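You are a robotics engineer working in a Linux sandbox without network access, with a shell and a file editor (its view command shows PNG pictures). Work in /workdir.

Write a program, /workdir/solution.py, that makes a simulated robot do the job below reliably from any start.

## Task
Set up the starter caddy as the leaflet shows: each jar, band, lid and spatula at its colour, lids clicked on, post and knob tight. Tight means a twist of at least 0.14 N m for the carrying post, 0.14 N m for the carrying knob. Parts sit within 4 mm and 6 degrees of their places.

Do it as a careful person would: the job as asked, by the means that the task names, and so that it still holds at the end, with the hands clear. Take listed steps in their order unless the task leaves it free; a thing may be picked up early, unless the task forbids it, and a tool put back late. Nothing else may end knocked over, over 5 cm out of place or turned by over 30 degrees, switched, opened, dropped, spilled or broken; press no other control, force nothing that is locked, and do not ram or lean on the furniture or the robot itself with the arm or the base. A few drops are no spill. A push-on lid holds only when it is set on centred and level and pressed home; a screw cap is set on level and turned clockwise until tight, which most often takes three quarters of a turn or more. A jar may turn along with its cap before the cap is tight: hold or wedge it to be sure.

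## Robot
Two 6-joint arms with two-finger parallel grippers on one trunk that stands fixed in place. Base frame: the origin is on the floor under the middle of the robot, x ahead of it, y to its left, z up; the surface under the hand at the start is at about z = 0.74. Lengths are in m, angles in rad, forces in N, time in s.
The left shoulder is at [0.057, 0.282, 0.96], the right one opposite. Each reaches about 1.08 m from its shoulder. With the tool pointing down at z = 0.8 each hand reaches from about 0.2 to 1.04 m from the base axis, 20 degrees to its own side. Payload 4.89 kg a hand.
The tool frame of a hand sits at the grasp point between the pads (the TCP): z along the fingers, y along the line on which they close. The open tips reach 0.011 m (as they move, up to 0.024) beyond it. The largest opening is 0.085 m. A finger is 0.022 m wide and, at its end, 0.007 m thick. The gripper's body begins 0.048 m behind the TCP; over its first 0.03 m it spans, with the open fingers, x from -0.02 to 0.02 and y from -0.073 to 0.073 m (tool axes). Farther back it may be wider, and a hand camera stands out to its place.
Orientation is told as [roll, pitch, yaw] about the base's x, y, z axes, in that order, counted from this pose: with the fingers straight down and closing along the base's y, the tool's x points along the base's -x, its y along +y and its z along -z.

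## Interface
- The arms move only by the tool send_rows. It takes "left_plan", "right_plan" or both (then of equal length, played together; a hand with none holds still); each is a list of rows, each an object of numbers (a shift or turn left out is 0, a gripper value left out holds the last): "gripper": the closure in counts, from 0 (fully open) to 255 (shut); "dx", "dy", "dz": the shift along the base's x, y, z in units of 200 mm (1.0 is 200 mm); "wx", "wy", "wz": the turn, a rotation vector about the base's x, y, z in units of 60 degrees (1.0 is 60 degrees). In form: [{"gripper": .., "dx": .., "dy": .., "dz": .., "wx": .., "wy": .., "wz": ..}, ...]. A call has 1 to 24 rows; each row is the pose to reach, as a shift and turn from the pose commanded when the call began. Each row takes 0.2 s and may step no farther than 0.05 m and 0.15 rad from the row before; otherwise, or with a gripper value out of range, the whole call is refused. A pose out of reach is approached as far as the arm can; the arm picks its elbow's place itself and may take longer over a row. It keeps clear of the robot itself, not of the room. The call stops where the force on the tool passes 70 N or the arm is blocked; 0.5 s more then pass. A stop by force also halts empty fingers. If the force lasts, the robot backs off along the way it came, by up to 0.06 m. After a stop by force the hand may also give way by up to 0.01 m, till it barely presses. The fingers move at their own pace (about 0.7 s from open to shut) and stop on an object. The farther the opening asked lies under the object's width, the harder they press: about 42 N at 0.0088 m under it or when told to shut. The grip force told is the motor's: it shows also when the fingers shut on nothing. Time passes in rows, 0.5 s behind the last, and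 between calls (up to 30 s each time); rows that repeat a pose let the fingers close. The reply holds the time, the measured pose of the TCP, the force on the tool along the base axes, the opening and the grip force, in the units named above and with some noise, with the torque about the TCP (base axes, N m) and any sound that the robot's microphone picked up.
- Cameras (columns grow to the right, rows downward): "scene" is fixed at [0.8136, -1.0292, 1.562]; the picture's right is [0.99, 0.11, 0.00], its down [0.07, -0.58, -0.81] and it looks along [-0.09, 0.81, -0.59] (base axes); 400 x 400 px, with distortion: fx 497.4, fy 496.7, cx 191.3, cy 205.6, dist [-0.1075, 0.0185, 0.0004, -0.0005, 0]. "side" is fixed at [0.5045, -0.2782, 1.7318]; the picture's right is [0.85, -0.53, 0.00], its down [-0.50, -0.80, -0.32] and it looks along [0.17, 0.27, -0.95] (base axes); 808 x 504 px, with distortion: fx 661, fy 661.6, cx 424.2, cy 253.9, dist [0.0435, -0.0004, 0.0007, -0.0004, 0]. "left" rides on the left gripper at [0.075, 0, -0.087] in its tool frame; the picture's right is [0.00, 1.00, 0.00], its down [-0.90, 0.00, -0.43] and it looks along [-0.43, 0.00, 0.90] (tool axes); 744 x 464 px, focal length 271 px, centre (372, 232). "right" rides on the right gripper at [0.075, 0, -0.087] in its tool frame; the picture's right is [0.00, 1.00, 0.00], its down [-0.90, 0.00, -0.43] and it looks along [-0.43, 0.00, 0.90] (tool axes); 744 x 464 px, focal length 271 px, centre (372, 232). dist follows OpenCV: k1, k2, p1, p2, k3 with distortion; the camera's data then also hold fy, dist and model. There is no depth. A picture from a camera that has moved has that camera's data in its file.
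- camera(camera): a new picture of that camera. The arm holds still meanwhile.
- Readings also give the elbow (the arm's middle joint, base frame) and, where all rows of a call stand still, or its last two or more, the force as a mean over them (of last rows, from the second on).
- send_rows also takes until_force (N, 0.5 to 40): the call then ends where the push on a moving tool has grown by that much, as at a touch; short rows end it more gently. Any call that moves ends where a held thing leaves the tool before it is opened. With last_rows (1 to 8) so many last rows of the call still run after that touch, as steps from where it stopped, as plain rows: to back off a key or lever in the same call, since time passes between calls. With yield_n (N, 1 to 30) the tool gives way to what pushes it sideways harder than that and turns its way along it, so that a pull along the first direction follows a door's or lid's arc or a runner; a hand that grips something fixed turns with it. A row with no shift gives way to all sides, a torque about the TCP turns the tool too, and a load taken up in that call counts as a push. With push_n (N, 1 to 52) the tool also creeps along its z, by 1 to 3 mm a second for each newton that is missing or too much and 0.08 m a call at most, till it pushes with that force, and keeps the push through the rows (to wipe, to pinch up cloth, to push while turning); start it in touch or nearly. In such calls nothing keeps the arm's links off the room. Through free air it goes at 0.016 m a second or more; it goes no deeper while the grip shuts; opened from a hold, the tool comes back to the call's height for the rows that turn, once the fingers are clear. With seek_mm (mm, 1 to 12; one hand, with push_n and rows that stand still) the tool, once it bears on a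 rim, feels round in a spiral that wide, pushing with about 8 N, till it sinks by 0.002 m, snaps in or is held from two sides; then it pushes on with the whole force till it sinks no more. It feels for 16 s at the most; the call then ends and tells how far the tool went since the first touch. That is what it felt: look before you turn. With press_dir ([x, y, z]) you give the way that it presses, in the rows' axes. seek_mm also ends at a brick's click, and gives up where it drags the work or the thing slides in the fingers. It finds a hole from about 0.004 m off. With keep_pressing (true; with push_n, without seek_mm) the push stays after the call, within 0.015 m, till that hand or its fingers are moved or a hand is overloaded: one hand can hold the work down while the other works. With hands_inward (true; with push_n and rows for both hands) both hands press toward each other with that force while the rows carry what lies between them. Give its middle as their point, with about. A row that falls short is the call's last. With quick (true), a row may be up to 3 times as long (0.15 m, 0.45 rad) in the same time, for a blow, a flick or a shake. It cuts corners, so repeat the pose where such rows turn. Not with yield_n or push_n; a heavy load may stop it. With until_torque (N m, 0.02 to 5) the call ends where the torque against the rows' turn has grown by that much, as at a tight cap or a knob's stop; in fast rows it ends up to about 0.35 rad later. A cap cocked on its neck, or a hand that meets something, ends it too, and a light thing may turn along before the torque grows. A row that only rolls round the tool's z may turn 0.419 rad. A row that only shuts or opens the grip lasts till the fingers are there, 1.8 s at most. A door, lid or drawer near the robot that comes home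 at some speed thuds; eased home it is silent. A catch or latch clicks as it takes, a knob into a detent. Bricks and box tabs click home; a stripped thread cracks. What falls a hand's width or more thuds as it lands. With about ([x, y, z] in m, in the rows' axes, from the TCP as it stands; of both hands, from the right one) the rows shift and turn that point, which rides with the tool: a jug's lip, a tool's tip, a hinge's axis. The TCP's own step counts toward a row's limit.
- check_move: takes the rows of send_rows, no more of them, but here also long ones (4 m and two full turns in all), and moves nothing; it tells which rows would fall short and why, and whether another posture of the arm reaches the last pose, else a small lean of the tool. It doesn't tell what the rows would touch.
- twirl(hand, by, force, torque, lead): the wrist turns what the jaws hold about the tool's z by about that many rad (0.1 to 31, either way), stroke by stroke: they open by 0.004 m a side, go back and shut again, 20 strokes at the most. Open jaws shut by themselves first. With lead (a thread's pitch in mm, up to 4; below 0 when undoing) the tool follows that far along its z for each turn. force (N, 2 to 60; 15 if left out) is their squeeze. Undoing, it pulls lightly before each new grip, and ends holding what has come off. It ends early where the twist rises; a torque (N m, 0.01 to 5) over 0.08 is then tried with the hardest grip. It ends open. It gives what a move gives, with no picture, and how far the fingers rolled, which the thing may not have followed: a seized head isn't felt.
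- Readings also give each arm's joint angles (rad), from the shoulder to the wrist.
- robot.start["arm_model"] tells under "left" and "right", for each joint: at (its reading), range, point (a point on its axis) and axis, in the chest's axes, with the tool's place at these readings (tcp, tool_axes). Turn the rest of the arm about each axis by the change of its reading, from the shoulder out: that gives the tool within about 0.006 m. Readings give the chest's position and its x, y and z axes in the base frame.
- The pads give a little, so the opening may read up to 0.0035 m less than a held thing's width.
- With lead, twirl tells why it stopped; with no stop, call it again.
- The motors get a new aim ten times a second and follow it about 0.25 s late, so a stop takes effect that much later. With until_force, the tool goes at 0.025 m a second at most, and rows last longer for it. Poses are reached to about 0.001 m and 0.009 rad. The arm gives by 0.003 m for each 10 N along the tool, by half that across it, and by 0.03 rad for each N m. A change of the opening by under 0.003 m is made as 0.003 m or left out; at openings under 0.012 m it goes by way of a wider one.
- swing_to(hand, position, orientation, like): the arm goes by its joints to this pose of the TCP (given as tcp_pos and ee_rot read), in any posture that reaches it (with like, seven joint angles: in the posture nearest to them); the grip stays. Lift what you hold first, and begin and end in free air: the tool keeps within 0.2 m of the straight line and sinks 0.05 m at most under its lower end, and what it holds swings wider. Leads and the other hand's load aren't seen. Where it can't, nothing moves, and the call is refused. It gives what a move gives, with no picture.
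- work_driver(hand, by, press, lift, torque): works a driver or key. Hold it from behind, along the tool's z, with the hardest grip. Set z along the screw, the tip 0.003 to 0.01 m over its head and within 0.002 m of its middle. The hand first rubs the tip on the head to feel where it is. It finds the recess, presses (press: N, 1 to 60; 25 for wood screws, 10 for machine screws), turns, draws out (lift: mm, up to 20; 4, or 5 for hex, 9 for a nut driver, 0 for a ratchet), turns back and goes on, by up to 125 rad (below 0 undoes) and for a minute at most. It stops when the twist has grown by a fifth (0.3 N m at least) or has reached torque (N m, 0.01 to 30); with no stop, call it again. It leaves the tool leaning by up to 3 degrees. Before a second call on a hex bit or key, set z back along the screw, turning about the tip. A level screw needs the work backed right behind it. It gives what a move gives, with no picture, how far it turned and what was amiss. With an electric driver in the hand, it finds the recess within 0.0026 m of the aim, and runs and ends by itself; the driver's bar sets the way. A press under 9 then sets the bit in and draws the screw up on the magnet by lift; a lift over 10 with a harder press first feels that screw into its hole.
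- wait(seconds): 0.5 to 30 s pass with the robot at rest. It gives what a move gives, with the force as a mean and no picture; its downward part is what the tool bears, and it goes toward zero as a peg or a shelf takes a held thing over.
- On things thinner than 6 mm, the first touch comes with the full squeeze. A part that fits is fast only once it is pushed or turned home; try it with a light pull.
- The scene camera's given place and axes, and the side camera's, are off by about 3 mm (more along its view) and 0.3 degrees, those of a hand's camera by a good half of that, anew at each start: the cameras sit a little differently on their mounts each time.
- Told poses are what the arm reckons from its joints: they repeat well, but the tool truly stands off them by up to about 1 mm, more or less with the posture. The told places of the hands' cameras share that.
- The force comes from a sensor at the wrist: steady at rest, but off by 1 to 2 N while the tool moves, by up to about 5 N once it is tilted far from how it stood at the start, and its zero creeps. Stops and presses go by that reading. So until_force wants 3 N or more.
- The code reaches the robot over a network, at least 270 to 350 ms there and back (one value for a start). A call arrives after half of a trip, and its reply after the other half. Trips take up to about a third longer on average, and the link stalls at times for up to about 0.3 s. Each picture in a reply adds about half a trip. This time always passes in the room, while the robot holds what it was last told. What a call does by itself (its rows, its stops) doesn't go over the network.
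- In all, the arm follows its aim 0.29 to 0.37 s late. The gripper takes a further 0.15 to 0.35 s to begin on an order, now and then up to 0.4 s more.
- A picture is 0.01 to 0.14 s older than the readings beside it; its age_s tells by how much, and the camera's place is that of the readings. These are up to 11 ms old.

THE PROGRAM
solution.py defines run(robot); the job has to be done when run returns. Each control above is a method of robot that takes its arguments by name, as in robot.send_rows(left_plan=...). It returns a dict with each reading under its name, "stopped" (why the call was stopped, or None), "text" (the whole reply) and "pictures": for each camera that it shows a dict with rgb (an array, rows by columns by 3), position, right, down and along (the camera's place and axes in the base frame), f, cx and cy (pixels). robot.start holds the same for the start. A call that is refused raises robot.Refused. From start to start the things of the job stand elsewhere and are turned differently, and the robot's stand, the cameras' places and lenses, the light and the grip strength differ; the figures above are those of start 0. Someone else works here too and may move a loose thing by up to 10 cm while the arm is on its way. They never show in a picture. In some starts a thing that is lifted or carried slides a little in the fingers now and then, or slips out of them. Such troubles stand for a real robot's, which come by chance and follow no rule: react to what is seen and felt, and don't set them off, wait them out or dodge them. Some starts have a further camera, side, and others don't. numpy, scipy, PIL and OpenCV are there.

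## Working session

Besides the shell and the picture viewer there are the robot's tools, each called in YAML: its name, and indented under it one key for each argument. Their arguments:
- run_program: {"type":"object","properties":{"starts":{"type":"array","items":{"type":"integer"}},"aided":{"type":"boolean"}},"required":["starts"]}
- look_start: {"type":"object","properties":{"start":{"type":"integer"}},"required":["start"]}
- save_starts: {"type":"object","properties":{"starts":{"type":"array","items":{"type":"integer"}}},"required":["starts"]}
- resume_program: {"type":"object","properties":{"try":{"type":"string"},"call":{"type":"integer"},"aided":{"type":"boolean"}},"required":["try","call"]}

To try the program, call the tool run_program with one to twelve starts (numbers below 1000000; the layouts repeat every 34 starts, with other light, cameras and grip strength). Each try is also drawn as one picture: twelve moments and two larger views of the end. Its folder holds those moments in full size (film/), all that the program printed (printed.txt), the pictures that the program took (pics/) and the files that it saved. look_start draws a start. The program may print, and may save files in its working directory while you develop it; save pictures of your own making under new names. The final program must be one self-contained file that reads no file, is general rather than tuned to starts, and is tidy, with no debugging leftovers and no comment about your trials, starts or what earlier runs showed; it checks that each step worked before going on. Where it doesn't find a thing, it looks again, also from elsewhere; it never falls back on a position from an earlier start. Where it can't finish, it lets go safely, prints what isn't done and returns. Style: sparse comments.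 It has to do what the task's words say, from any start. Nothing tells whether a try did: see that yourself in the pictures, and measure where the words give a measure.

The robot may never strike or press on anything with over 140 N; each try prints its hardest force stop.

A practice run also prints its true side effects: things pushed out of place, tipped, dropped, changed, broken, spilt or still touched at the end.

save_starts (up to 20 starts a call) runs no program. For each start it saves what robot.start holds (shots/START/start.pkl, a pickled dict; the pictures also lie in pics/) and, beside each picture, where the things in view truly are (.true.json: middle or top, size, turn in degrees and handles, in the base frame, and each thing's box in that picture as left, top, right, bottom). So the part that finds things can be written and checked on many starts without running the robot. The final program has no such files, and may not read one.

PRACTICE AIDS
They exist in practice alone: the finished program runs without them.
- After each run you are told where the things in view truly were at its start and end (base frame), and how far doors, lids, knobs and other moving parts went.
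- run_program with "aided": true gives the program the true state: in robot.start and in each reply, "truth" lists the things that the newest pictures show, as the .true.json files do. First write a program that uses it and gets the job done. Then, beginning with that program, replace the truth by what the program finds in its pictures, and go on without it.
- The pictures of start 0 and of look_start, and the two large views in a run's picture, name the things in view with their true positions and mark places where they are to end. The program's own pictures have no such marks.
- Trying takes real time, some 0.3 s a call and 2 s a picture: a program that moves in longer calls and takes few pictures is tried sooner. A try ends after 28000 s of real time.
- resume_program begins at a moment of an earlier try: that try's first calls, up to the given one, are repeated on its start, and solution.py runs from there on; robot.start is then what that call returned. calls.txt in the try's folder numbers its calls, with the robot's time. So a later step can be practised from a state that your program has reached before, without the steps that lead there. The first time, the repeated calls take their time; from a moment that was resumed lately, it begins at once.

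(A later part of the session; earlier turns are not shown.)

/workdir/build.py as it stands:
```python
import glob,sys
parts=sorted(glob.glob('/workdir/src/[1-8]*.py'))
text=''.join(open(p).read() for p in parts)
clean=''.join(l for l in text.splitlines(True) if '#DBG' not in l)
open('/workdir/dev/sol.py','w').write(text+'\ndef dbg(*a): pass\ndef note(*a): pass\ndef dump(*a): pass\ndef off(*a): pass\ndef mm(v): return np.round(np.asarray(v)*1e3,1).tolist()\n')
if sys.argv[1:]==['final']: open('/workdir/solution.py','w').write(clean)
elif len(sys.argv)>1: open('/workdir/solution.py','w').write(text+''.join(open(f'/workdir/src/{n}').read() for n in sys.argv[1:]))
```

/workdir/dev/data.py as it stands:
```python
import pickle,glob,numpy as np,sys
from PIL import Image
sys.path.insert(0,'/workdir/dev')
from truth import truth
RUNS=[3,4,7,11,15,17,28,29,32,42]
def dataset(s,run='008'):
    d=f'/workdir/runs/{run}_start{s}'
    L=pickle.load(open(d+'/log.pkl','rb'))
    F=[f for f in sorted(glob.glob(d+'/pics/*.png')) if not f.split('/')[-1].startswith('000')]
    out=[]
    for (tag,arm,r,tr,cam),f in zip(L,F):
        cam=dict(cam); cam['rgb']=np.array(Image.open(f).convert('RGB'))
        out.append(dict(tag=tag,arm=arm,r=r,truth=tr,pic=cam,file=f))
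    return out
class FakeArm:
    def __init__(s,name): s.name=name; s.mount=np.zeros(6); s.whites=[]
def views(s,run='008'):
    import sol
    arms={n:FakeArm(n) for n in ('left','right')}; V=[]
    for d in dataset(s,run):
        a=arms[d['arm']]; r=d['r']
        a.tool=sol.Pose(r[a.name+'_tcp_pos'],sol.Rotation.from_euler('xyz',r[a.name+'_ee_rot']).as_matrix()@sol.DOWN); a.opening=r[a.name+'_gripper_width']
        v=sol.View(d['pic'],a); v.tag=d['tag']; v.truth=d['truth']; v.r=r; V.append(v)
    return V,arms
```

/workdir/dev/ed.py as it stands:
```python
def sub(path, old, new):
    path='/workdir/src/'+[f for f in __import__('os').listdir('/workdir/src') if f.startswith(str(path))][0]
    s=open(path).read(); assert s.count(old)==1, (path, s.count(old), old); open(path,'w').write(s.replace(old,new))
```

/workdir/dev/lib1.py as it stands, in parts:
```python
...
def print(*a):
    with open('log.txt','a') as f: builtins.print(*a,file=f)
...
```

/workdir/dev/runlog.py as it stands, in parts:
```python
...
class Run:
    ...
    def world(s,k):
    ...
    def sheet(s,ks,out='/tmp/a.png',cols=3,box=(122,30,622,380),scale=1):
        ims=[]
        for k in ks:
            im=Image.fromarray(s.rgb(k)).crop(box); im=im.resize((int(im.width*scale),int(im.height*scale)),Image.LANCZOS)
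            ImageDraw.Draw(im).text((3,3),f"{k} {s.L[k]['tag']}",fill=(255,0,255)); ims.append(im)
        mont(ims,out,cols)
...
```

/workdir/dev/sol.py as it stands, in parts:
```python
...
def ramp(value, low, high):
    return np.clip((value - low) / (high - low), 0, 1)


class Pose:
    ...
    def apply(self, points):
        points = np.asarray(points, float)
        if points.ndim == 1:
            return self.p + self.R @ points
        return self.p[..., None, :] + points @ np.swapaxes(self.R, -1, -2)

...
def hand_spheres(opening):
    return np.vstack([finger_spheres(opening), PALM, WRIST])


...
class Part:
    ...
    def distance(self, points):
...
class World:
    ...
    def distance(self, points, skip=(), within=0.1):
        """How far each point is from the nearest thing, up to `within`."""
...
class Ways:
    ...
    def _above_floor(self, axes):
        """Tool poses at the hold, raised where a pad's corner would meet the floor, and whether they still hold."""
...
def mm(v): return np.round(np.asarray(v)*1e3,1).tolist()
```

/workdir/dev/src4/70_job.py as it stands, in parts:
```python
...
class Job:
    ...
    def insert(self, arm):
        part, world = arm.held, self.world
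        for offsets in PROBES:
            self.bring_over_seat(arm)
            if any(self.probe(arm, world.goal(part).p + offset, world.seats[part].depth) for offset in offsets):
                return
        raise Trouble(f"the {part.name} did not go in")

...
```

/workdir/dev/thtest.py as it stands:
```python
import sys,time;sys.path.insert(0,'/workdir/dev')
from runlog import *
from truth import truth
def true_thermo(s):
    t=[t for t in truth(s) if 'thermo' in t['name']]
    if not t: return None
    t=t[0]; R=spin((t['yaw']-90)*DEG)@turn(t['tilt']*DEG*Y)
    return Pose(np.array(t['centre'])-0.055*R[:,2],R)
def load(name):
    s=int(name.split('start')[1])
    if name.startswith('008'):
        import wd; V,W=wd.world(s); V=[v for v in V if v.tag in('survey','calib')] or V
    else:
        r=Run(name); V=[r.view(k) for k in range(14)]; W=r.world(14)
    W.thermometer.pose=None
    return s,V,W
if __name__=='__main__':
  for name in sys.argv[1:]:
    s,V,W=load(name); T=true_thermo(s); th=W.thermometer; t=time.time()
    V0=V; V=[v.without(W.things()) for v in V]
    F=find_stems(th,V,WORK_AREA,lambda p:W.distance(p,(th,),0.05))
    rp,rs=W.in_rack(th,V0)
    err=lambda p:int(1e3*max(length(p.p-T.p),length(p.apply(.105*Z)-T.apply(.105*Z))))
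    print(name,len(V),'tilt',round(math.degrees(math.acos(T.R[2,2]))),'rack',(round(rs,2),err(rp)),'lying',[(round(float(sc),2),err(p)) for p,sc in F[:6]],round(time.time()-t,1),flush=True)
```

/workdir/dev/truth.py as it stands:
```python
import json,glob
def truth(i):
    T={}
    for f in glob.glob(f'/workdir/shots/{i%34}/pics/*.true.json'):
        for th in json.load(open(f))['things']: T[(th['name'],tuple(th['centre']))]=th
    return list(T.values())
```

```bash
cd /workdir; sed -n 270,490p src/70_job.py
```

```text
        """Leans the top-heavy thermometer on one wall of its hole; let go upright, it would topple farther, into a corner."""
        arm, part, lift = plan.arm, plan.part, 1.5 * MM * Z
        foot = vec(*plan.goal.p[:2], part.pose.p[2])
        axes = align(part.pose.R[:, 2], part.pose.apply(DIAL) - foot) @ part.pose.R
        arm.note_held(Pose(foot, axes))
        # The dial's place is known best from pad to pad, so the lean goes across that line.
        across = plan.goal.R[:, np.abs(arm.tool.R[:, 1] @ plan.goal.R[:, :2]).argmin()]
        poses = Pose.stack([Pose(foot + lift - 0.9 * MM * way, align(axes[:, 2], Z + 0.08 * way) @ axes) for way in (across, -across)])
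        pose = poses[arm.clearance(poses @ arm.in_hand.inverse(), plan.hold.width + 0.01, (part,)).argmax()]
        arm.shift(lift)
        arm.move(pose @ arm.in_hand.inverse(), pause=1)
        arm.settle(arm.in_hand.apply(DIAL), pose.apply(DIAL))
        arm.shift(-lift)
        dbg('  prop', mm(plan.goal.inverse().apply(part.pose.p)), mm(plan.goal.inverse().apply(part.pose.apply(DIAL))), arm.reply[arm.name + '_wrist_force'])  #DBG
        return Pose(vec(*pose.p[:2], plan.goal.p[2]), pose.R)

    def set_down(self, plan):
        arm, part = plan.arm, plan.part
        slender = part.kind == "thermometer"
        for offset in probing_pattern(1.4 * MM, 3.5) if slender else probing_pattern(0.9 * MM, 1.5):
            self.bring_over(plan)
            if self.probe(plan, spin(heading(arm.tool.R[:, 0])) @ offset):
                if slender and not plan.halfway:
                    return self.release(plan, self.prop(plan))
                return self.release(plan, Pose(plan.goal.p, align(part.pose.R[:, 2], plan.goal.R[:, 2]) @ part.pose.R))
        raise Trouble(f"the {part.name} did not go in")

    def carry(self, part, aside=False):
        """Takes a part to its seat, or one step nearer to it, or out of the way."""
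        world = self.world
        for _ in range(4):
            self.plan = plan = plan_to_carry(self.arms, world, part, aside)
            blocker = world.neighbour(part, 0.001 if plan else 0.04)
            if blocker and not aside:
                dbg(part.name, 'blocked by', blocker.name)  #DBG
                return self.carry(blocker, aside=True)
            if not plan:
                raise Hopeless(f"no hand can take the {part.name}")
            dbg(part.name, 't', round(max(a.reply['time'] for a in self.arms)), plan.arm.name, 'lean', round(plan.lean / DEG), 'w', mm(plan.hold.width), mm(plan.opening), 'cost', round(plan.cost, 1), 'HALFWAY' * plan.halfway)  #DBG
            self.use(plan.arm).travel(plan.approach, plan.opening)
            if self.sight(plan):
                break
        else:
            raise Lost(part, "keeps moving")
        self.take(plan)
        self.set_down(plan)
        if plan.halfway:
            world.lose(part)
            self.locate(part)
        else:
            self.look_back(plan)

    def look_back(self, plan):
        view = plan.arm.picture()
        note('done', view, plan.part)  #DBG
        self.measure_base([view])
        self.confirm(plan.part, [view])

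    # ---- making fast

    def stand_over(self, part, hold, gap, leans):
        self.plan = plan = cheapest(Ways(arm, part, hold, gap, leans).plan() for arm in self.arms)
        if not plan:
            raise Hopeless(f"no hand can get over the {part.name}")
        dbg(' fasten', part.name, 't', round(max(a.reply['time'] for a in self.arms)), plan.arm.name, 'lean', round(plan.lean / DEG), 'cost', round(plan.cost, 1))  #DBG
        self.use(plan.arm).travel(plan.approach, plan.opening)
        view = plan.arm.picture()
        note('stand', view, part)  #DBG
        self.measure_base([view])
        return plan

    def tighten(self, part):
        """Spins the part most of the way on, then turns it slowly, so that the base stays put as it comes tight."""
        plan = self.stand_over(part, HOLDS[part.kind][0], 0.009, vec(0))
        arm, width = plan.arm, plan.hold.width
        self.close_in(plan)
        angle = THREAD_TURNS[part.kind] * 2 * math.pi - 1.6
        calls = math.ceil(angle / 25)
        tight = any(arm.twirl(angle / calls) for _ in range(calls))
        for _ in range(0 if tight else 3):
            back = arm.links.solve(arm.aim)[1] + 0.7
            arm.move(Pose(arm.aim.p, spin(back) @ arm.aim.R), back)
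            arm.grip(width - 0.01)
            free = arm.send([Pose(arm.aim.p, spin(-0.05 * k) @ arm.aim.R) for k in range(1, 25)], until_torque=TIGHT)
            dbg('  slow', round(arm.links.solve(arm.aim)[1], 2), said(arm.reply))  #DBG
            arm.grip(width + 0.01)
            if not free:
                break
        tight = tight or arm.twirl(0.2) or arm.twirl(12)
        self.release(plan, Pose(self.world.goal(part).p - THREAD_TURNS[part.kind] * PITCH * Z, part.pose.R))
        if not tight:
            raise Trouble(f"the {part.name} did not come tight")
        return plan

    def press(self, lid):
        plan = self.stand_over(lid, FINGERTIPS, 0.0, np.arange(0, 25, 7.5) * DEG)
        arm, world = plan.arm, self.world
        arm.move(plan.target.shifted(0.004 * Z))
        for force in (20, 40):
            if "snap" not in world.heard:
                arm.feel(-0.024 * Z, force, MM)
                dbg('  press', force, mm(arm.tool.p - plan.target.p), world.heard)  #DBG
        if "snap" not in world.heard:
            arm.send([arm.aim] * 10, push_n=52, press_dir=[0, 0, -1])
            dbg('  press', 52, mm(arm.tool.p - plan.target.p), world.heard)  #DBG
        arm.aim = arm.tool
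        arm.move(plan.approach)
        if "snap" not in world.heard:
            del world.seated[lid]
            raise Trouble(f"the {lid.name} did not click")
        return plan

    # ---- the course of the work

    def finished(self, part):
        return part in self.world.seated and (part in self.fast or part.kind not in ("post", "knob", "lid"))

    def advance(self, part):
        if not part.pose:
            self.locate(part)
        elif part not in self.world.seated:
            self.carry(part)
        else:
            plan = self.press(part) if part.kind == "lid" else self.tighten(part)
            self.fast.add(part)
            self.look_back(plan)

    def attempt(self, part, action):
        """Does one thing for a part and clears up if it goes wrong. False if trying again is of no use."""
        self.mind_the_time()
        if self.dead_ends.count(part) >= DEAD_ENDS:
            return False
        self.plan = None
        try:
            action(part)
        except (Trouble, ValueError, IndexError) as trouble:
            dbg('TROUBLE', trouble if isinstance(trouble, Trouble) else traceback.format_exc())  #DBG
            self.reasons[part] = str(trouble)
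            self.dead_ends += [part] * isinstance(trouble, Hopeless)
            self.recover(trouble)
            return not isinstance(trouble, Hopeless)
        return True

    def recover(self, trouble):
        world, plan = self.world, self.plan
        if plan and plan.part.pose and not plan.origin:
            plan.arm.failures.append(plan.target)
        if isinstance(trouble, Lost):
            world.lose(trouble.part)
        if plan and plan.arm.held:
            self.put_back(plan)
        if isinstance(trouble, Lost) and trouble.part is world.base:
            self.attempt(world.base, self.locate)

    def put_back(self, plan):
        arm, part = plan.arm, plan.part
        (plan.goal, plan.depth), plan.halfway = plan.origin, True
        try:
            self.set_down(plan)
        except Trouble as trouble:
            dbg('TROUBLE in put back', trouble)  #DBG
            with contextlib.suppress(Trouble):
                if arm.held:
                    arm.feel((TABLE - arm.aim.p[2]) * Z)
                    self.release(plan, part.pose)
        arm.held = None
        self.world.lose(part)

    def install(self, part):
        for _ in range(TRIES):
            if self.finished(part) or not self.attempt(part, self.advance):
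                return

    def inspect(self):
        """Looks the caddy over from all sides."""
        world = self.world
        views = self.look_at(world.base.pose.p + 0.09 * Z, 4, 0.17)
        self.attempt(world.base, lambda base: self.measure_base(views))
        covered = [world.needs.get(part) for part in world.seated]
        for part in [part for part in world.seated if part not in covered]:
            self.attempt(part, lambda part: self.confirm(part, views))

    def work(self):
        world = self.world
        self.survey()
        for _ in range(3):
            for step in world.steps:
                for part in step * 2:
                    if part not in world.needs or self.finished(world.needs[part]):
                        self.install(part)
            self.inspect()
            if all(map(self.finished, world.parts)):
                break
        for part in world.parts:
            if not part.pose:
                self.attempt(part, self.locate)

    def withdraw(self):
        if self.plan and self.plan.arm.held:
            self.put_back(self.plan)
        for arm in self.arms:
            with contextlib.suppress(Trouble):
                arm.travel(arm.rest, FULL_OPENING)


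def run(robot):
    job = Job(robot)
    try:
        job.work()
    except Exception as trouble:
        dbg('STOPPED', traceback.format_exc())  #DBG
        print(f"Stopped: {trouble}.")
    job.withdraw()
    undone = [part for part in job.world.parts if not job.finished(part)]
    for part in undone:
        print(f"Not done: the {part.name} ({job.reasons.get(part, 'its turn did not come')}).")
    if not undone:
        print("The caddy is set up.")
```

```bash
cd /workdir; python build.py; cat dev/closetest.py; cat dev/plantest.py; cat dev/runlog.py
```

```text
import sys,re,time;sys.path.insert(0,'/workdir/dev')
from runlog import *
import sol
N={'jar': 'starter jar', 'band': 'level band', 'spatula': 'jar spatula', 'lid': 'jar lid', 'pen': 'marker pen', 'thermometer': 'long thermometer'}
for name in sys.argv[1:]:
    r=Run(name); part=None
    for l in open(r.d+'/log.txt'):
        m=re.match(r'  locate (.*?) \[',l)
        if m: part=m.group(1)
        m=re.match(r'  close (\[.*?\]) (\S+) (\[.*?\]) (\d+) (.*)',l)
        if m and part.split()[-1] in ('thermometer','pen','spatula'):
            ks=eval(m.group(1))
            if not ks: continue
            W=r.world(ks[-1]); p=W.named[part]; p.pose=None; V=[r.view(k) for k in ks]; t=time.time()
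            f,sc=W.search(p,V,square(np.array(eval(m.group(3)))/1e3,0.13))
            c=f.apply(p.height/2*Z); T=[x for v in V for x in v.e['truth'] or [] if N[p.kind] in x['name']]
            T=min(T,key=lambda x:length(x['centre']-c)) if T else None
            print(name,part,ks[0],'old',m.group(2),m.group(5)[9:],'| new',round(sc,2),round(tilt_of(f)/DEG),T and mm(T['centre']-c),round(time.time()-t,1),flush=True)
import sys,time;sys.path.insert(0,'/workdir/dev')
from thtest import *
class FakeRobot:
    start=pickle.load(open('/workdir/shots/0/start.pkl','rb'))
def state(name):
    s=int(name.split('start')[1]); W=World()
    D=pickle.load(open(f'/tmp/w/{s}.pkl' if name.startswith('008') else f'/workdir/runs/{name}/world.pkl','rb'))
    for p in [W.base,W.rack]+W.parts:
        if p.name in D['parts']: p.pose=Pose(*D['parts'][p.name])
    for q in D['scenery']: W.scenery.append(make_leaflet()); W.scenery[-1].pose=Pose(*q)
    if 'boxes' in D:
        for p,R,so in D['boxes']: W.scenery.append(Part('box',None,so,[])); W.scenery[-1].pose=Pose(p,R)
    else: W.fence_off(load(name)[1])
    T=true_thermo(s); W.thermometer.pose=T
    for p in W.parts: W.put(p,p.pose)
    FakeRobot.start.setdefault('text',''); FakeRobot.start.setdefault('stopped',None)
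    return W,[Arm(FakeRobot,n,W) for n in ('left','right')]
def tell(p): return p and f"{p.arm.name[0]} w{p.hold.width*1e3:.0f} l{p.lean/DEG:.0f} roll{math.degrees(math.asin(p.target.R[2,1])):.0f} c{p.cost:.1f}{' HALF' if p.halfway else ''}"
if __name__=='__main__':
  for name in sys.argv[2:]:
    W,arms=state(name); out=[]; t=time.time()
    for part in W.parts:
        if sys.argv[1]=='all' or part is W.thermometer:
            for _ in range(3):
                p=plan_to_carry(arms,W,part); out.append(f"{part.name.split()[-1][:3]}:{tell(p)}")
                if not p or not p.halfway: break
                W.put(part,p.goal)
        W.put(part,W.goal(part).shifted(-THREAD_TURNS.get(part.kind,0)*PITCH*Z))
    print(name,round(time.time()-t,1),' | '.join(out),flush=True)
import sys,glob,pickle;sys.path.insert(0,'/workdir/dev')
from PIL import Image
from sol import *
from show import *
from data import FakeArm
class Run:
    def __init__(s,name):
        s.d=glob.glob(f'/workdir/runs/{name}')[0]
        s.L=pickle.load(open(s.d+'/log.pkl','rb'))
        s.F=[f for f in sorted(glob.glob(s.d+'/pics/*.png'),key=lambda f:int(f.split('/')[-1].split('_')[0])) if not f.split('/')[-1].startswith('000')]
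        s.F=s.F[-len(s.L):]
        s.arms={n:FakeArm(n) for n in ('left','right')}
        s.mounts={n:[x for x in s.L if x['arm']==n][-1]['mount'] for n in s.arms if any(x['arm']==n for x in s.L)}
        for k in range(min(6,len(s.L))): s.view(k)
    def recalibrate(s):
        W=s.world(14)
        for n,a in s.arms.items():
            V=[s.view(k) for k in s.find('calib') if s.L[k]['arm']==n]
            calibrate(a,W.base.outlines,W.base.pose,V); s.mounts[n]=a.mount
        return s
    def find(s,text): return [k for k,e in enumerate(s.L) if text in e['tag']]
    def rgb(s,k): return np.array(Image.open(s.F[k]).convert('RGB'))
    def view(s,k):
        e=s.L[k]; a=s.arms[e['arm']]; a.tool=Pose(*e['tool']); a.opening=e['opening']
        a.mount=s.mounts[e['arm']]
        v=View(dict(e['cam'],rgb=s.rgb(k)),a); v.tag=e['tag']; v.e=e
        return v
    def world(s,k):
        D=s.L[k]['world']; W=World()
        for p in [W.base,W.rack]+W.parts:
            if p.name in D['parts']: p.pose=Pose(*D['parts'][p.name])
            if p.name in D['seated'] and p.pose: W.seated[p]=W.base.pose.inverse()@p.pose
        for q in D['scenery']: W.scenery.append(make_leaflet()); W.scenery[-1].pose=Pose(*q)
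        for p,R,sol_ in D.get('boxes',()): W.scenery.append(Part('box',None,sol_,[])); W.scenery[-1].pose=Pose(p,R)
        W.named={p.name:p for p in [W.base,W.rack]+W.parts}
        return W
    def sheet(s,ks,out='/tmp/a.png',cols=3,box=(122,30,622,380),scale=1):
        ims=[]
        for k in ks:
            im=Image.fromarray(s.rgb(k)).crop(box); im=im.resize((int(im.width*scale),int(im.height*scale)),Image.LANCZOS)
            ImageDraw.Draw(im).text((3,3),f"{k} {s.L[k]['tag']}",fill=(255,0,255)); ims.append(im)
        mont(ims,out,cols)
if __name__=='__main__':
    r=Run(sys.argv[1]); r.sheet([k for t in sys.argv[2:] for k in ([int(t)] if t.isdigit() else r.find(t))])
```

```bash
cd /workdir; grep -v "cand\|^found\|  base" runs/022_start110/log.txt | sed -n '/^thermometer/,$p' | cut -c1-220 | head -80; tail -30 runs/022_start110/printed.txt
```

```text
thermometer t 1412 right lean 98 w 36.0 46.0 cost 10.6 HALFWAY
  sight 126 0.7 0.55 [-0.5, -0.4, 0.0] tilt [712.8, -682.5]
  gripped 31.0 17.8 [-0.3, -0.1, 1.3]
TROUBLE the thermometer was not between the fingers
  locate thermometer [1028.9, -39.6, 755.0] [128, 129, 130] 0.75 [991.0, -1.0, 741.4]
  close [128, 129, 130, 131, 132] 0.72 [982.1, 4.5, 741.4] 81 
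thermometer t 1460 right lean 94 w 5.0 23.0 cost 11.6 HALFWAY
  sight 133 0.69 0.58 [0.4, 0.2, 0.0] tilt [706.2, -689.3]
  gripped 0.0 26.8 [-0.6, -0.6, 0.6]
TROUBLE the thermometer was not between the fingers
  locate thermometer [1021.3, -33.1, 755.0] [135, 136, 137] 0.72 [989.8, -2.5, 741.4]
  close [135, 136, 137, 138, 139] 0.74 [989.8, -2.6, 741.4] 81 
thermometer t 1516 right lean 98 w 36.0 46.0 cost 14.4 HALFWAY
  sight 140 0.68 0.46 [-6.8, 7.3, 0.0] tilt [749.2, -642.3]
thermometer t 1531 right lean 94 w 36.0 46.0 cost 14.3 HALFWAY
  sight 142 0.7 0.52 [0.5, 0.8, 0.0] tilt [743.1, -649.4]
  gripped 26.6 1.3 [0.4, 0.2, 1.7]
TROUBLE the thermometer was not between the fingers
  locate thermometer [1024.4, -30.1, 755.0] [144, 145, 146] 0.76 [993.3, 1.6, 741.4]
  close [144, 145, 146, 147, 148] 0.76 [993.0, 1.4, 741.4] 81 
thermometer t 1576 right lean -98 w 36.0 46.0 cost 14.6 HALFWAY
  sight 149 0.67 0.66 [-0.4, -0.5, 0.0] tilt [753.1, -637.7]
  gripped 31.7 21.6 [0.0, -0.3, 0.2]
TROUBLE the thermometer was not between the fingers
  locate thermometer [1034.1, -34.2, 755.0] [151, 152, 153] 0.77 [993.0, -0.4, 741.4]
  close [151, 152, 153, 154, 155] 0.76 [993.1, -0.1, 741.4] 81 
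thermometer t 1637 right lean 116 w 5.0 15.0 cost 15.8 HALFWAY
  sight 156 0.78 0.63 [0.4, 0.0, 0.0] tilt [746.8, -645.1]
  gripped 4.7 34.7 [0.5, -0.3, 0.2]
  hold 158 0.72 [-0.2, -0.1, -0.0] 0.2 
  hold 159 0.71 [-0.0, -0.4, -0.0] 0.5 
  probe [0.0, 0.0] [0.1, 0.4] 4 True height -0.1 of 0.0 [-0.2, -0.0] [-0.6, 0.4, 0.6]
  locate thermometer [380.0, 70.0, 755.0] [160, 161, 162] 0.74 [329.9, 46.8, 741.4]
  close [160, 161, 162, 163, 164] 0.72 [330.0, 46.7, 741.4] 81 
thermometer t 1722 right lean 45 w 36.0 54.0 cost 2.4 
  sight 165 0.81 0.59 [0.0, 1.4, 0.0] tilt [913.0, 374.7]
  gripped 35.3 30.4 [-0.8, 0.2, 0.1]
  hold 167 0.74 [-0.1, 0.6, -0.0] 0.4 
  hold 168 0.71 [0.1, 0.1, 0.0] 0.2 
  swing 0.5 
  probe [0.0, 0.0] [0.4, -0.3] 4 True height 0.5 of 22.0 [0.5, -0.2] [-1.0, 0.8, 1.5]
  prop [1.2, 0.3, 0.7] [-7.4, 0.2, 105.3] [-1.1, 0.4, 0.0]
  confirm thermometer 169 0.82 0.8 [0.2, -0.2, 0.1] [60.7, 59.1] mid [-3.7, 0.4]  
  confirm knob 170 0.83 0.68 [0.4, -0.0, -0.3] [-1.8, -0.8] mid [-0.2, 0.3]  
  confirm blue lid 170 0.89 0.75 [0.0, 0.4, -1.1] [-1.7, 4.4] mid [-0.3, -0.3]  
  confirm green lid 170 0.9 0.87 [0.0, 0.1, -1.2] [-5.1, -3.0] mid [-0.0, -0.0]  
  confirm yellow lid 170 0.81 0.67 [0.2, 0.8, -1.4] [0.2, -1.0] mid [-0.6, -0.4]  
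  confirm red lid 170 0.75 0.7 [0.1, -0.2, -1.2] [-0.4, 0.9] mid [0.1, 0.2]  
  confirm blue spatula 170 0.85 0.83 [0.5, -0.3, -0.0] [1.3, -1.4] mid [-0.2, 0.7] 179 
  confirm green spatula 170 0.8 0.88 [0.3, -0.3, -0.1] [3.2, 0.3] mid [-0.2, 0.5] -180 
  confirm yellow spatula 170 0.76 0.77 [-0.2, -0.2, 0.1] [-3.7, -0.0] mid [0.5, -0.2] 179 
  confirm red spatula 170 0.62 0.85 [0.5, -0.3, 0.1] [-0.6, 0.0] mid [-0.1, 0.5] 179 
  confirm pen 170 0.69 0.74 [0.2, -0.2, 0.6] [-4.4, 4.6] mid [0.0, -0.2]  
  confirm thermometer 170 0.89 0.76 [-0.1, -0.5, -0.1] [61.4, 58.8] mid [-3.4, 0.4]  
cpu 160
The caddy is set up.
```

```bash
cd /workdir; cat > /tmp/t1.py <<'E'
import sys;sys.path.insert(0,'/workdir/dev')
from plantest import *
from runlog import Run
r=Run('022_start110')
for k in (126,133,142,149,156):
    e=r.L[k]; R=e['tool'][1]
    print(k,e['tag'],mm(e['tool'][0]),'z',np.round(R[:,2],2),'y',np.round(R[:,1],2),'lean',round(180-math.degrees(math.acos(R[2,2]))), mm(e['world']['parts']['thermometer'][0]), np.round(e['world']['parts']['thermometer'][1][:,2],2))
r.sheet([126,133,142,149,156,158])
E
python /tmp/t1.py; grep -n "" runs/022_start110/calls.txt | awk -F'[: ]' '{print}' | sed -n '1,3p'
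```

```text
126 sight thermometer [1020.4, -98.3, 813.9] z [ 0.62  0.29 -0.73] y [0.46 0.62 0.63] lean 43 [990.3, -1.7, 741.4] [ 0.71 -0.69  0.16]
133 sight thermometer [1002.7, -65.4, 813.9] z [ 0.49  0.21 -0.84] y [0.55 0.68 0.49] lean 33 [982.1, 4.5, 741.4] [ 0.7  -0.69  0.16]
142 sight thermometer [1022.6, -92.0, 814.2] z [ 0.56  0.36 -0.75] y [0.42 0.65 0.63] lean 42 [982.9, 4.7, 741.4] [ 0.75 -0.64  0.16]
149 sight thermometer [1029.2, -93.1, 814.0] z [ 0.61  0.31 -0.73] y [-0.43 -0.64 -0.64] lean 43 [993.0, 1.4, 741.4] [ 0.74 -0.65  0.16]
156 sight thermometer [987.4, -49.9, 818.4] z [ 0.72 -0.03 -0.69] y [0.5  0.71 0.49] lean 46 [993.1, -0.1, 741.4] [ 0.75 -0.64  0.16]
1:1 3.0 s send_rows
2:2 5.8 s send_rows
3:3 6.1 s camera
```

View /tmp/a.png

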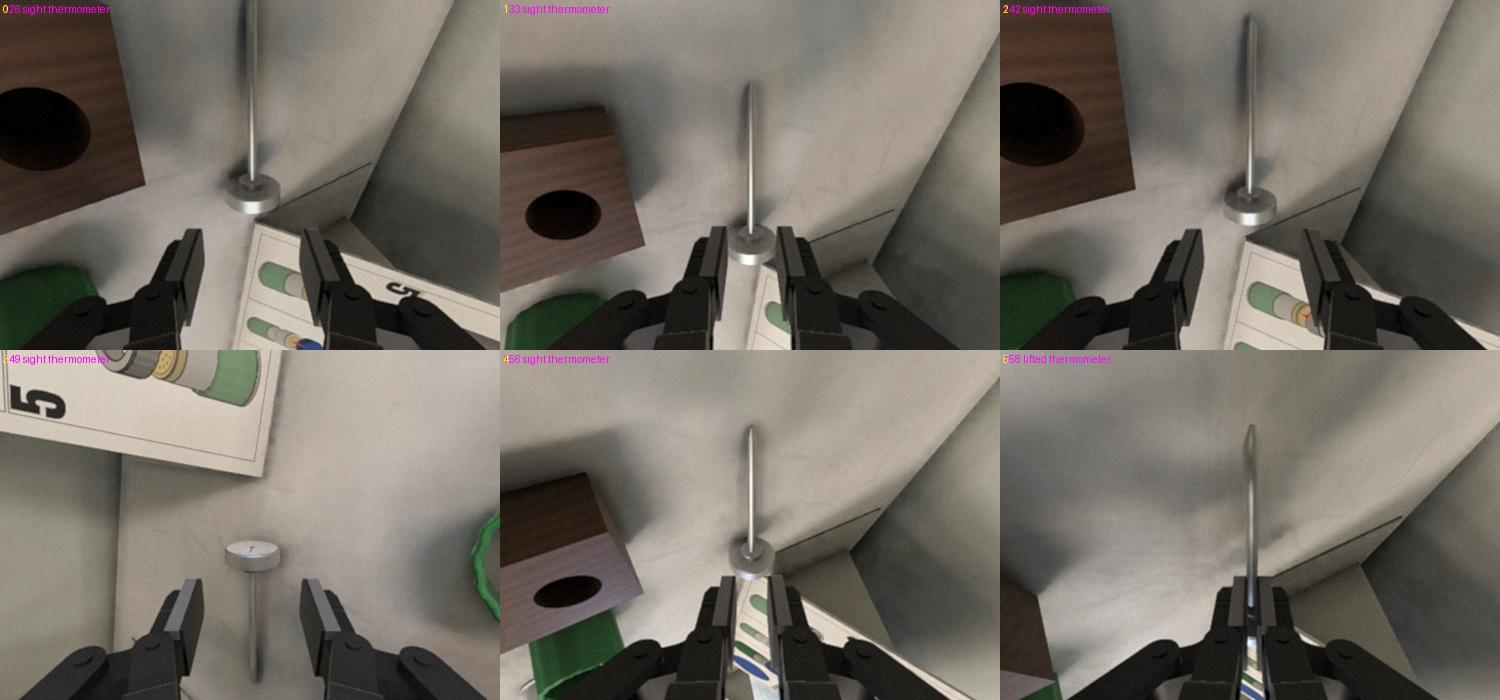

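```bash
cd /workdir; cat dev/ed.py; python - <<'E'
import sys; sys.path.insert(0,'dev')
from ed import sub
sub(60,'''        tools, rise, enough = self._above_floor(axes)
        hand = hand_spheres(hold.width)
        enough &= (part.distance((part.pose @ tools).apply(hand[:, :3])) - hand[:, 3]).min(1) > -0.002
        tools, leans, rise = tools[enough], leans[enough], rise[enough]
''','''        tools, rise, past = self._above_floor(axes)
        hand = hand_spheres(hold.width)
        clear = (part.distance((part.pose @ tools).apply(hand[:, :3])) - hand[:, 3]).min(1) > -0.002
        keep = clear & (past > 0.003 - 0.18 * hold.width)
        tools, leans, shallow = tools[keep], leans[keep], (100 * rise + 6 * ramp(past, 0.003, -0.002))[keep]
''')
sub(60,'hold.cost + hides + 100 * rise + 4','hold.cost + hides + shallow + 4')
sub(60,'''raised where a pad's corner would meet the floor, and whether they still hold."""''','''raised where a pad's corner would meet the floor; the rise, and how far past they still reach."""''')
sub(60,'rise, corner / steep - rise > 0.003 - 0.18 * hold.width','rise, corner / steep - rise')
E
python build.py
python - <<'E'
import glob,os
seen={}
for d in sorted(glob.glob('/workdir/runs/*')):
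    n=os.path.basename(d); s=int(n.split('start')[1])
    if os.path.exists(d+'/world.pkl') and not n.startswith(('00','010','011')): seen[s%34]=n
print(len(seen), ' '.join(seen[k] for k in sorted(seen)))
print([k for k in range(34) if k not in seen])
E
ls /tmp/w; ls shots | tr '\n' ' '; sed -n 1,20p dev/thtest.py
```

```text
def sub(path, old, new):
    path='/workdir/src/'+[f for f in __import__('os').listdir('/workdir/src') if f.startswith(str(path))][0]
    s=open(path).read(); assert s.count(old)==1, (path, s.count(old), old); open(path,'w').write(s.replace(old,new))
31 013_start68 015_start35 012_start2 019_start71 019_start72 019_start39 012_start6 022_start110 022_start111 022_start112 022_start113 012_start12 022_start115 013_start48 022_start117 022_start118 019_start52 022_start121 013_start54 022_start123 013_start56 022_start125 013_start58 022_start127 019_start60 013_start61 019_start96 022_start132 013_start65 013_start66 019_start67
[7, 17, 29]
11.pkl
15.pkl
17.pkl
28.pkl
29.pkl
3.pkl
32.pkl
4.pkl
42.pkl
7.pkl
0 1 10 11 12 13 14 15 16 17 18 19 2 20 21 22 23 24 25 26 27 28 29 3 30 31 32 33 4 5 6 7 8 9 import sys,time;sys.path.insert(0,'/workdir/dev')
from runlog import *
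from truth import truth
def true_thermo(s):
    t=[t for t in truth(s) if 'thermo' in t['name']]
    if not t: return None
    t=t[0]; R=spin((t['yaw']-90)*DEG)@turn(t['tilt']*DEG*Y)
    return Pose(np.array(t['centre'])-0.055*R[:,2],R)
def load(name):
    s=int(name.split('start')[1])
    if name.startswith('008'):
        import wd; V,W=wd.world(s); V=[v for v in V if v.tag in('survey','calib')] or V
    else:
        r=Run(name); V=[r.view(k) for k in range(14)]; W=r.world(14)
    W.thermometer.pose=None
    return s,V,W
if __name__=='__main__':
  for name in sys.argv[1:]:
    s,V,W=load(name); T=true_thermo(s); th=W.thermometer; t=time.time()
    V0=V; V=[v.without(W.things()) for v in V]
```

```bash
cd /workdir; cat > /tmp/runs34.txt <<'E'
013_start68 015_start35 012_start2 019_start71 019_start72 019_start39 012_start6 022_start110 022_start111 022_start112 022_start113 012_start12 022_start115 013_start48 022_start117 022_start118 019_start52 022_start121 013_start54 022_start123 013_start56 022_start125 013_start58 022_start127 019_start60 013_start61 019_start96 022_start132 013_start65 013_start66 019_start67 008_start7 008_start17 008_start29
E
A=$(cut -d' ' -f1-17 /tmp/runs34.txt); B=$(cut -d' ' -f18- /tmp/runs34.txt)
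(OMP_NUM_THREADS=1 timeout 550 python dev/plantest.py th $A > /tmp/pa.txt 2>&1 &  OMP_NUM_THREADS=1 timeout 550 python dev/plantest.py th $B > /tmp/pb.txt 2>&1; wait); cat /tmp/pa.txt /tmp/pb.txt
```

```text
013_start68 11.8 the:r w36 l30 roll-20 c6.6
015_start35 1.6 the:r w36 l41 roll-0 c2.8
012_start2 0.8 the:r w36 l0 roll0 c0.2
019_start71 4.4 the:r w5 l116 roll-0 c9.2 HALF | the:l w36 l34 roll-0 c2.6
019_start72 17.0 the:r w5 l52 roll-10 c6.7
019_start39 5.6 the:r w5 l52 roll-20 c6.7
012_start6 0.8 the:r w36 l0 roll0 c0.3
022_start110 7.5 the:r w5 l98 roll30 c11.5 HALF | the:l w36 l41 roll-0 c2.4
022_start111 0.7 the:r w36 l7 roll-1 c0.7
022_start112 0.8 the:r w36 l0 roll3 c0.8
022_start113 0.7 the:l w36 l41 roll-20 c4.5
012_start12 0.8 the:r w36 l0 roll-1 c0.4
022_start115 0.7 the:r w36 l15 roll0 c0.7
013_start48 2.5 the:r w36 l52 roll-0 c2.9
022_start117 0.5 the:r w36 l45 roll20 c5.1
022_start118 1.1 the:r w36 l45 roll20 c5.3
019_start52 7.0 the:r w5 l109 roll10 c10.0 HALF | the:r w36 l45 roll-0 c2.5
022_start121 12.8 the:r w36 l112 roll10 c7.2 HALF | the:r w36 l45 roll-10 c2.8
013_start54 0.8 the:r w36 l0 roll0 c0.5
022_start123 0.8 the:r w36 l7 roll0 c0.5
013_start56 1.6 the:l w36 l45 roll-0 c3.6
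022_start125 0.8 the:r w36 l0 roll0 c0.3
013_start58 2.8 the:r w36 l45 roll-0 c2.7
022_start127 7.8 the:r w36 l109 roll20 c8.1 HALF | the:l w36 l41 roll-0 c2.5
019_start60 1.9 the:r w36 l45 roll-0 c2.7
013_start61 0.4 the:l w36 l52 roll-10 c3.8
019_start96 19.4 the:r w36 l79 roll10 c6.2 HALF | the:r w36 l52 roll-10 c3.1
022_start132 0.9 the:r w36 l0 roll-1 c0.3
013_start65 0.9 the:r w36 l52 roll10 c4.0
013_start66 1.5 the:l w36 l49 roll10 c4.0
019_start67 14.4 the:r w36 l75 roll-20 c6.8 HALF | the:r w36 l45 roll-0 c2.5
008_start7 1.4 the:r w36 l45 roll-0 c3.1
008_start17 20.3 the:l w36 l82 roll-0 c5.1 HALF | the:l w36 l45 roll-0 c3.0
008_start29 0.7 the:r w36 l0 roll-1 c0.5
```

```bash
cd /workdir; for r in 019_start72 019_start39 019_start71 019_start52; do echo == $r; grep -v "cand\|^found\|  base" runs/$r/log.txt | sed -n '/^thermometer/,$p' | grep -v "confirm [^t]" | cut -c1-200 | head -40; done
```

```text
== 019_start72
thermometer t 1381 right lean 41 w 36.0 46.0 cost 5.3 
  sight 118 0.77 0.76 [0.3, -3.2, 0.0] tilt [240.7, -958.1]
TROUBLE no clear way for the right arm
thermometer t 1395 right lean 52 w 5.0 23.0 cost 6.9 
  sight 120 0.62 0.69 [0.0, -0.2, -1.1] tilt [242.8, -953.7]
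  gripped 4.8 28.8 [-0.4, -0.3, -0.0]
  hold 122 0.51 [-0.0, 0.7, -0.0] 0.4 TRUE-est [-2.2, 1.7, 0.3] tilt 81
  hold 123 0.88 [-0.0, -1.7, 0.0] 1.2 TRUE-est [-0.4, 0.8, -0.5] tilt 1
  swing 2.8 TRUE-est [1.3, 2.6, -0.6] tilt 1
TROUBLE the thermometer cannot be set down as it is held
  hold 124 0.57 [0.0, -0.1, -0.0] 0.2 TRUE-est [-0.9, 1.7, -2.2] tilt 78
  probe [0.0, 0.0] [-0.4, 0.1] 4 True height 1.7 of 0.0 [-0.2, 0.2] [-2.0, 0.3, 0.7]
  locate thermometer [800.9, 73.6, 755.0] [125, 126, 127] 0.71 [789.5, 127.4, 741.8]
  close [125, 126, 127, 128, 129] 0.72 [788.8, 127.5, 742.4] 81 TRUE-est [-0.0, 0.5, -0.8] tilt 81
thermometer t 1513 right lean 52 w 5.0 23.0 cost 6.8 
  sight 130 0.67 0.75 [0.4, -1.1, -1.8] tilt [224.6, -958.5]
  gripped 4.8 29.1 [0.1, -0.1, 0.4]
  hold 132 0.96 [0.3, -0.9, -0.0] 0.6 TRUE-est [-1.0, 1.7, 0.6] tilt 81
  hold 133 0.86 [-0.0, -0.1, 0.0] 0.1 TRUE-est [-0.5, 0.5, -1.6] tilt 1
  swing 2.5 TRUE-est [1.2, 1.9, -1.6] tilt 1
  hold 134 0.89 [1.6, 0.1, 1.4] 0.2 TRUE-est [1.3, 2.5, 1.3] tilt 1
  swing -0.3 TRUE-est [1.1, 2.3, 1.3] tilt 1
  probe [0.0, 0.0] [0.2, -0.1] 4 True height -0.8 of 22.0 [-0.6, -0.4] [-1.0, -0.7, -0.2]
  prop [-0.5, -0.5, -0.9] [7.5, -0.4, 103.8] [-1.7, 0.7, -0.9]
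  confirm thermometer 135 0.81 0.87 [-0.1, 0.1, 0.2] [64.3, -66.2] mid [4.0, -0.0]  TRUE-est [0.1, 0.7, 0.0] tilt 6
  confirm thermometer 136 0.85 0.67 [-0.2, -0.8, 0.0] [74.0, -52.6] mid [4.4, 0.1]  TRUE-est [-0.8, 0.9, 0.2] tilt 6
TROUBLE the thermometer stands askew
thermometer t 1628 right lean 0 w 36.0 54.0 cost 0.3 
  sight 140 0.77 0.63 [1.8, 1.5, -0.1] tilt [57.7, -63.5]
  gripped 35.7 26.4 [-0.7, 0.6, 0.7]
  hold 142 0.85 [-0.7, -0.9, 0.0] 0.2 TRUE-est [-2.4, 0.5, 0.5] tilt 6
  hold 143 0.88 [-0.0, -0.2, -0.0] 0.1 TRUE-est [-2.3, 0.1, 0.6] tilt 1
  swing 1.9 TRUE-est [-0.8, 0.8, 0.6] tilt 1
  probe [0.0, 0.0] [-0.2, -0.6] 4 True height 0.2 of 22.0 [0.6, -0.1] [-0.8, -0.7, 0.3]
  prop [-1.3, -0.2, 0.6] [7.2, -0.4, 105.3] [-0.7, -0.6, -0.8]
  confirm thermometer 144 0.8 0.73 [-0.1, -0.2, -0.5] [55.2, -69.9] mid [4.0, -0.8]  TRUE-est [-0.9, 1.3, 0.8] tilt 5
  confirm thermometer 145 0.86 0.69 [0.1, -0.6, 0.0] [52.5, -73.0] mid [4.5, -1.1]  TRUE-est [-0.9, 1.8, 0.2] tilt 5
TROUBLE the thermometer stands askew
thermometer t 1701 right lean 0 w 36.0 54.0 cost 0.2 
  sight 149 0.69 0.64 [-2.3, 2.5, 0.1] tilt [77.6, -88.7]
== 019_start39
thermometer t 1502 right lean 52 w 5.0 23.0 cost 6.6 
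  sight 127 0.72 0.59 [1.0, -1.5, -0.2] tilt [-986.9, -46.7]
  gripped 4.9 30.1 [-0.0, -0.1, 0.3]
  hold 129 0.83 [-0.6, 0.8, 0.0] 0.6 TRUE-est [-2.1, -2.4, 2.3] tilt 84
  hold 130 0.88 [-0.0, 0.1, 0.0] 0.2 TRUE-est [-1.8, -1.9, 1.8] tilt 3
  swing 2.5 TRUE-est [-0.5, -0.2, 1.8] tilt 3
TROUBLE the thermometer cannot be set down as it is held
  hold 131 0.8 [-0.0, -0.4, 0.0] 0.4 TRUE-est [-2.5, -1.7, 0.3] tilt 82
  probe [0.0, 0.0] [0.2, -0.6] 4 True height 0.1 of 0.0 [0.1, -0.4] [2.3, 0.8, 1.3]
  locate thermometer [1037.6, -8.9, 755.0] [132, 133, 134] 0.78 [1091.0, -8.6, 743.4]
  close [132, 133, 134, 135, 136] 0.8 [1091.0, -9.0, 742.9] 82 TRUE-est [-0.6, -2.4, -1.0] tilt 81
thermometer t 1602 right lean 52 w 5.0 23.0 cost 6.5 
  sight 137 0.8 0.78 [-0.0, -1.5, 0.1] tilt [-986.9, -14.0]
  gripped 4.9 29.8 [-0.0, -0.3, 0.3]
  hold 139 0.78 [-0.5, 0.1, 0.0] 0.2 TRUE-est [-2.6, -1.1, -1.0] tilt 82
  hold 140 0.92 [0.0, 0.6, -0.0] 0.1 TRUE-est [-0.5, -0.0, 0.7] tilt 2
  swing 0.7 TRUE-est [-0.1, 0.4, 0.7] tilt 2
  probe [0.0, 0.0] [-0.3, -0.1] 4 True height -0.5 of 22.0 [-0.3, -0.2] [3.7, 2.7, 2.3]
  prop [0.2, 0.1, 0.1] [-8.1, 0.4, 104.7] [3.6, 2.2, 0.4]
  confirm thermometer 141 0.78 0.77 [0.1, -0.0, 0.7] [-59.2, 64.5] mid [-3.8, 0.2]  TRUE-est [-0.5, -0.3, -0.5] tilt 6
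  confirm thermometer 142 0.91 0.72 [-0.1, 0.3, 0.2] [-40.3, 83.5] mid [-4.2, 1.8]  TRUE-est [-0.7, -1.8, -0.0] tilt 6
TROUBLE the thermometer stands askew
thermometer t 1698 right lean 0 w 36.0 54.0 cost 0.3 
  sight 146 0.84 0.75 [-0.6, -2.4, -0.0] tilt [-29.0, 101.9]
  gripped 35.7 26.7 [0.4, 0.1, -0.3]
  hold 148 0.72 [0.3, 1.3, -0.1] 0.4 TRUE-est [-0.5, -0.6, -0.1] tilt 6
  hold 149 0.83 [0.1, 0.2, -0.1] 0.0 TRUE-est [-0.0, -0.8, -0.1] tilt 1
  swing -0.3 TRUE-est [-0.3, -0.9, -0.1] tilt 1
  probe [0.0, 0.0] [-0.2, 0.1] 4 True height 0.0 of 22.0 [0.3, -0.2] [1.2, 0.9, -0.5]
  prop [-0.9, 0.6, 0.6] [7.4, 0.1, 105.3] [0.2, 3.0, -0.1]
  confirm thermometer 150 0.79 0.69 [0.1, -0.2, -0.5] [67.8, -66.2] mid [4.5, 0.0]  TRUE-est [-1.8, -1.3, 0.7] tilt 6
  confirm thermometer 151 0.91 0.69 [-0.3, 0.1, -0.3] [71.0, -65.6] mid [4.1, 0.0]  TRUE-est [-1.5, -1.6, 0.6] tilt 6
TROUBLE the thermometer stands askew
thermometer t 1773 right lean 0 w 36.0 54.0 cost 0.3 
  sight 155 0.66 0.66 [-0.9, 0.2, 0.1] tilt [79.0, -75.2]
  gripped 36.1 27.0 [-0.2, 0.5, 0.1]
  hold 157 0.69 [-0.4, -1.4, -0.1] 0.9 TRUE-est [-1.6, -1.4, 0.8] tilt 5
  hold 158 0.78 [-0.8, -0.4, 2.1] 0.4 TRUE-est [-1.9, -1.2, 2.4] tilt 0
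  swing 0.7 TRUE-est [-1.3, -1.0, 2.4] tilt 0
  probe [0.0, 0.0] [0.5, 0.5] 4 True height -2.8 of 22.0 [1.0, 0.2] [0.9, 0.4, -0.5]
== 019_start71
thermometer t 1494 right lean 112 w 5.0 23.0 cost 8.9 HALFWAY
  sight 141 0.69 0.72 [-0.5, 1.9, 1.7] tilt [917.5, 360.5]
  gripped 4.8 40.2 [-0.2, 0.2, -0.1]
  hold 143 0.67 [-0.4, 0.5, -0.0] 0.1 TRUE-est [-0.4, -1.5, 0.0] tilt 81
  hold 144 0.54 [1.1, 0.3, 2.2] 0.1 TRUE-est [1.3, -1.6, 2.7] tilt 81
  probe [0.0, 0.0] [-0.2, 0.2] 4 True height -2.1 of 0.0 [-0.1, 0.1] [0.4, 0.7, 2.0]
  locate thermometer [515.0, 265.0, 755.0] [145, 146, 147] 0.6 [494.6, 213.8, 741.6]
  close [145, 146, 147, 148, 149] 0.64 [494.0, 213.8, 742.5] 81 TRUE-est [1.6, -0.4, -0.7] tilt 81
thermometer t 1565 left lean 41 w 36.0 54.0 cost 2.6 
  sight 150 0.89 0.69 [1.5, 0.5, -0.5] tilt [412.9, 898.9]
  gripped 35.2 34.1 [-0.0, -0.1, -0.1]
  hold 152 0.62 [0.3, 1.0, 0.0] 0.3 TRUE-est [-0.1, -0.6, -0.7] tilt 81
  hold 153 0.79 [0.2, -1.4, 0.1] 1.0 TRUE-est [-0.4, -0.2, -0.5] tilt 1
  swing -1.2 TRUE-est [-1.4, 0.3, -0.6] tilt 1
  probe [0.0, 0.0] [-0.2, 0.4] 4 True height 1.0 of 22.0 [0.1, 0.1] [-1.7, -1.3, 2.3]
  prop [-0.4, 0.5, 0.7] [8.2, 0.6, 105.3] [-1.5, -1.3, 2.1]
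  confirm thermometer 154 0.89 0.84 [0.2, 0.1, 0.3] [64.1, -67.6] mid [4.3, 0.6]  TRUE-est [-1.8, -0.1, -0.0] tilt 6
  confirm thermometer 155 0.87 0.75 [-0.5, 0.2, 0.7] [69.0, -68.5] mid [3.9, 0.2]  TRUE-est [-1.1, -0.2, -0.4] tilt 6
cpu 91
== 019_start52
thermometer t 1443 right lean 109 w 5.0 23.0 cost 9.9 HALFWAY
  sight 116 0.6 0.69 [0.5, -0.1, -0.8] tilt [526.5, -831.4]
  gripped 4.8 30.0 [-0.3, -0.0, -0.2]
  hold 118 0.59 [2.4, -1.0, 4.5] 0.3 TRUE-est [-1.4, 1.3, 5.0] tilt 81
  hold 119 0.72 [3.4, 0.2, 7.6] 0.7 TRUE-est [-1.3, -0.5, 14.1] tilt 82
  hold 120 0.81 [0.0, 0.0, 0.0] 0.1 TRUE-est [-0.8, -0.9, 13.4] tilt 82
  probe [0.0, 0.0] [-0.2, -0.3] 4 False height -14.2 of 0.0 [0.1, 0.1] [0.7, 1.1, 2.1]
  hold 121 0.79 [0.0, -0.0, 0.0] 0.1 TRUE-est [-0.9, -0.5, 13.4] tilt 82
  probe [0.0, 0.0] [0.3, -0.2] 4 False height -13.0 of 0.0 [0.8, -0.2] [0.6, 0.4, 2.6]
  hold 122 0.8 [0.0, -0.0, 0.0] 0.0 TRUE-est [-1.5, -0.8, 13.7] tilt 82
  probe [1.3, 0.5] [-0.1, 0.2] 4 False height -13.5 of 0.0 [0.2, 0.4] [0.5, -0.1, 3.7]
  hold 123 0.75 [0.0, 0.3, 0.0] 0.1 TRUE-est [-1.4, -0.7, 13.8] tilt 82
  probe [-1.3, -0.5] [0.3, -0.2] 4 False height -13.5 of 0.0 [0.3, -0.1] [0.8, 0.7, 1.8]
  hold 124 0.75 [0.0, 0.1, 0.0] 0.2 TRUE-est [-1.6, -0.9, 13.9] tilt 81
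  probe [2.6, 1.1] [0.0, 0.4] 4 False height -14.2 of 0.0 [0.1, 0.7] [0.9, 0.4, 2.7]
  hold 125 0.75 [0.0, 0.0, 0.0] 0.1 TRUE-est [-0.7, -0.0, 13.8] tilt 82
  probe [-2.6, -1.1] [-0.2, -0.0] 4 False height -13.8 of 0.0 [0.2, 0.2] [0.6, 1.0, 2.9]
  hold 126 0.74 [0.0, -0.1, 0.0] 0.1 TRUE-est [-1.0, -0.2, 14.0] tilt 81
  probe [3.9, 1.6] [-0.2, 0.3] 4 False height -13.2 of 0.0 [-0.1, 0.1] [0.5, 0.5, 1.2]
  hold 127 0.74 [0.0, -0.0, 0.0] 0.0 TRUE-est [-0.8, -0.3, 13.9] tilt 81
  probe [-3.9, -1.6] [-0.4, 0.2] 4 False height -13.6 of 0.0 [0.2, -0.0] [0.3, 0.1, 1.7]
  hold 128 0.75 [0.0, 0.0, 0.0] 0.0 TRUE-est [-1.0, -0.1, 13.5] tilt 82
  probe [0.2, 1.4] [-0.2, -0.1] 4 False height -13.3 of 0.0 [0.0, 0.1] [0.6, 0.6, 3.3]
  hold 129 0.74 [0.0, 0.0, 0.0] 0.0 TRUE-est [-1.7, -0.0, 13.9] tilt 81
  probe [1.1, -0.9] [0.5, -0.6] 4 False height -13.1 of 0.0 [0.7, -0.2] [0.4, 0.0, 1.1]
  hold 130 0.75 [0.0, 0.0, 0.0] 0.0 TRUE-est [-1.8, -0.1, 13.8] tilt 81
  probe [-1.1, 0.9] [-0.5, -0.1] 4 False height -13.6 of 0.0 [-0.4, -0.1] [0.7, 0.4, 1.6]
  hold 131 0.75 [0.0, 0.0, 0.0] 0.0 TRUE-est [-0.8, -0.3, 13.5] tilt 82
  probe [-0.2, -1.4] [-0.2, 0.0] 4 False height -13.5 of 0.0 [0.3, 0.2] [1.0, 0.4, 2.1]
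  hold 132 0.75 [0.0, 0.0, 0.0] 0.0 TRUE-est [-1.8, -0.4, 14.4] tilt 82
  probe [1.5, 1.9] [0.7, 0.3] 4 False height -13.9 of 0.0 [0.7, -0.3] [0.4, 0.5, 4.0]
  hold 133 0.75 [0.0, 0.0, 0.0] 0.0 TRUE-est [-1.3, -0.6, 14.1] tilt 81
  probe [2.4, -0.3] [0.5, -0.2] 4 False height -13.9 of 0.0 [0.6, -0.2] [0.2, 1.0, 1.3]
  hold 134 0.75 [0.0, 0.0, 0.0] 0.0 TRUE-est [-1.3, -0.5, 14.7] tilt 81
  probe [-2.4, 0.3] [0.6, -0.7] 4 False height -13.7 of 0.0 [0.2, -0.1] [0.6, 1.2, 1.7]
  hold 135 0.75 [0.0, 0.0, 0.0] 0.0 TRUE-est [-1.8, -0.3, 13.7] tilt 81
  probe [-1.5, -1.9] [-0.2, -0.4] 4 False height -13.5 of 0.0 [0.4, 0.3] [0.6, 0.3, 1.6]
  hold 136 0.75 [0.0, 0.0, 0.0] 0.0 TRUE-est [-1.8, 0.0, 14.5] tilt 82
  probe [2.8, 2.5] [0.0, -0.2] 4 False height -13.8 of 0.0 [0.6, 0.2] [1.1, 0.3, 2.7]
  hold 137 0.75 [0.0, 0.0, 0.0] 0.0 TRUE-est [-1.7, -0.7, 14.6] tilt 82
```

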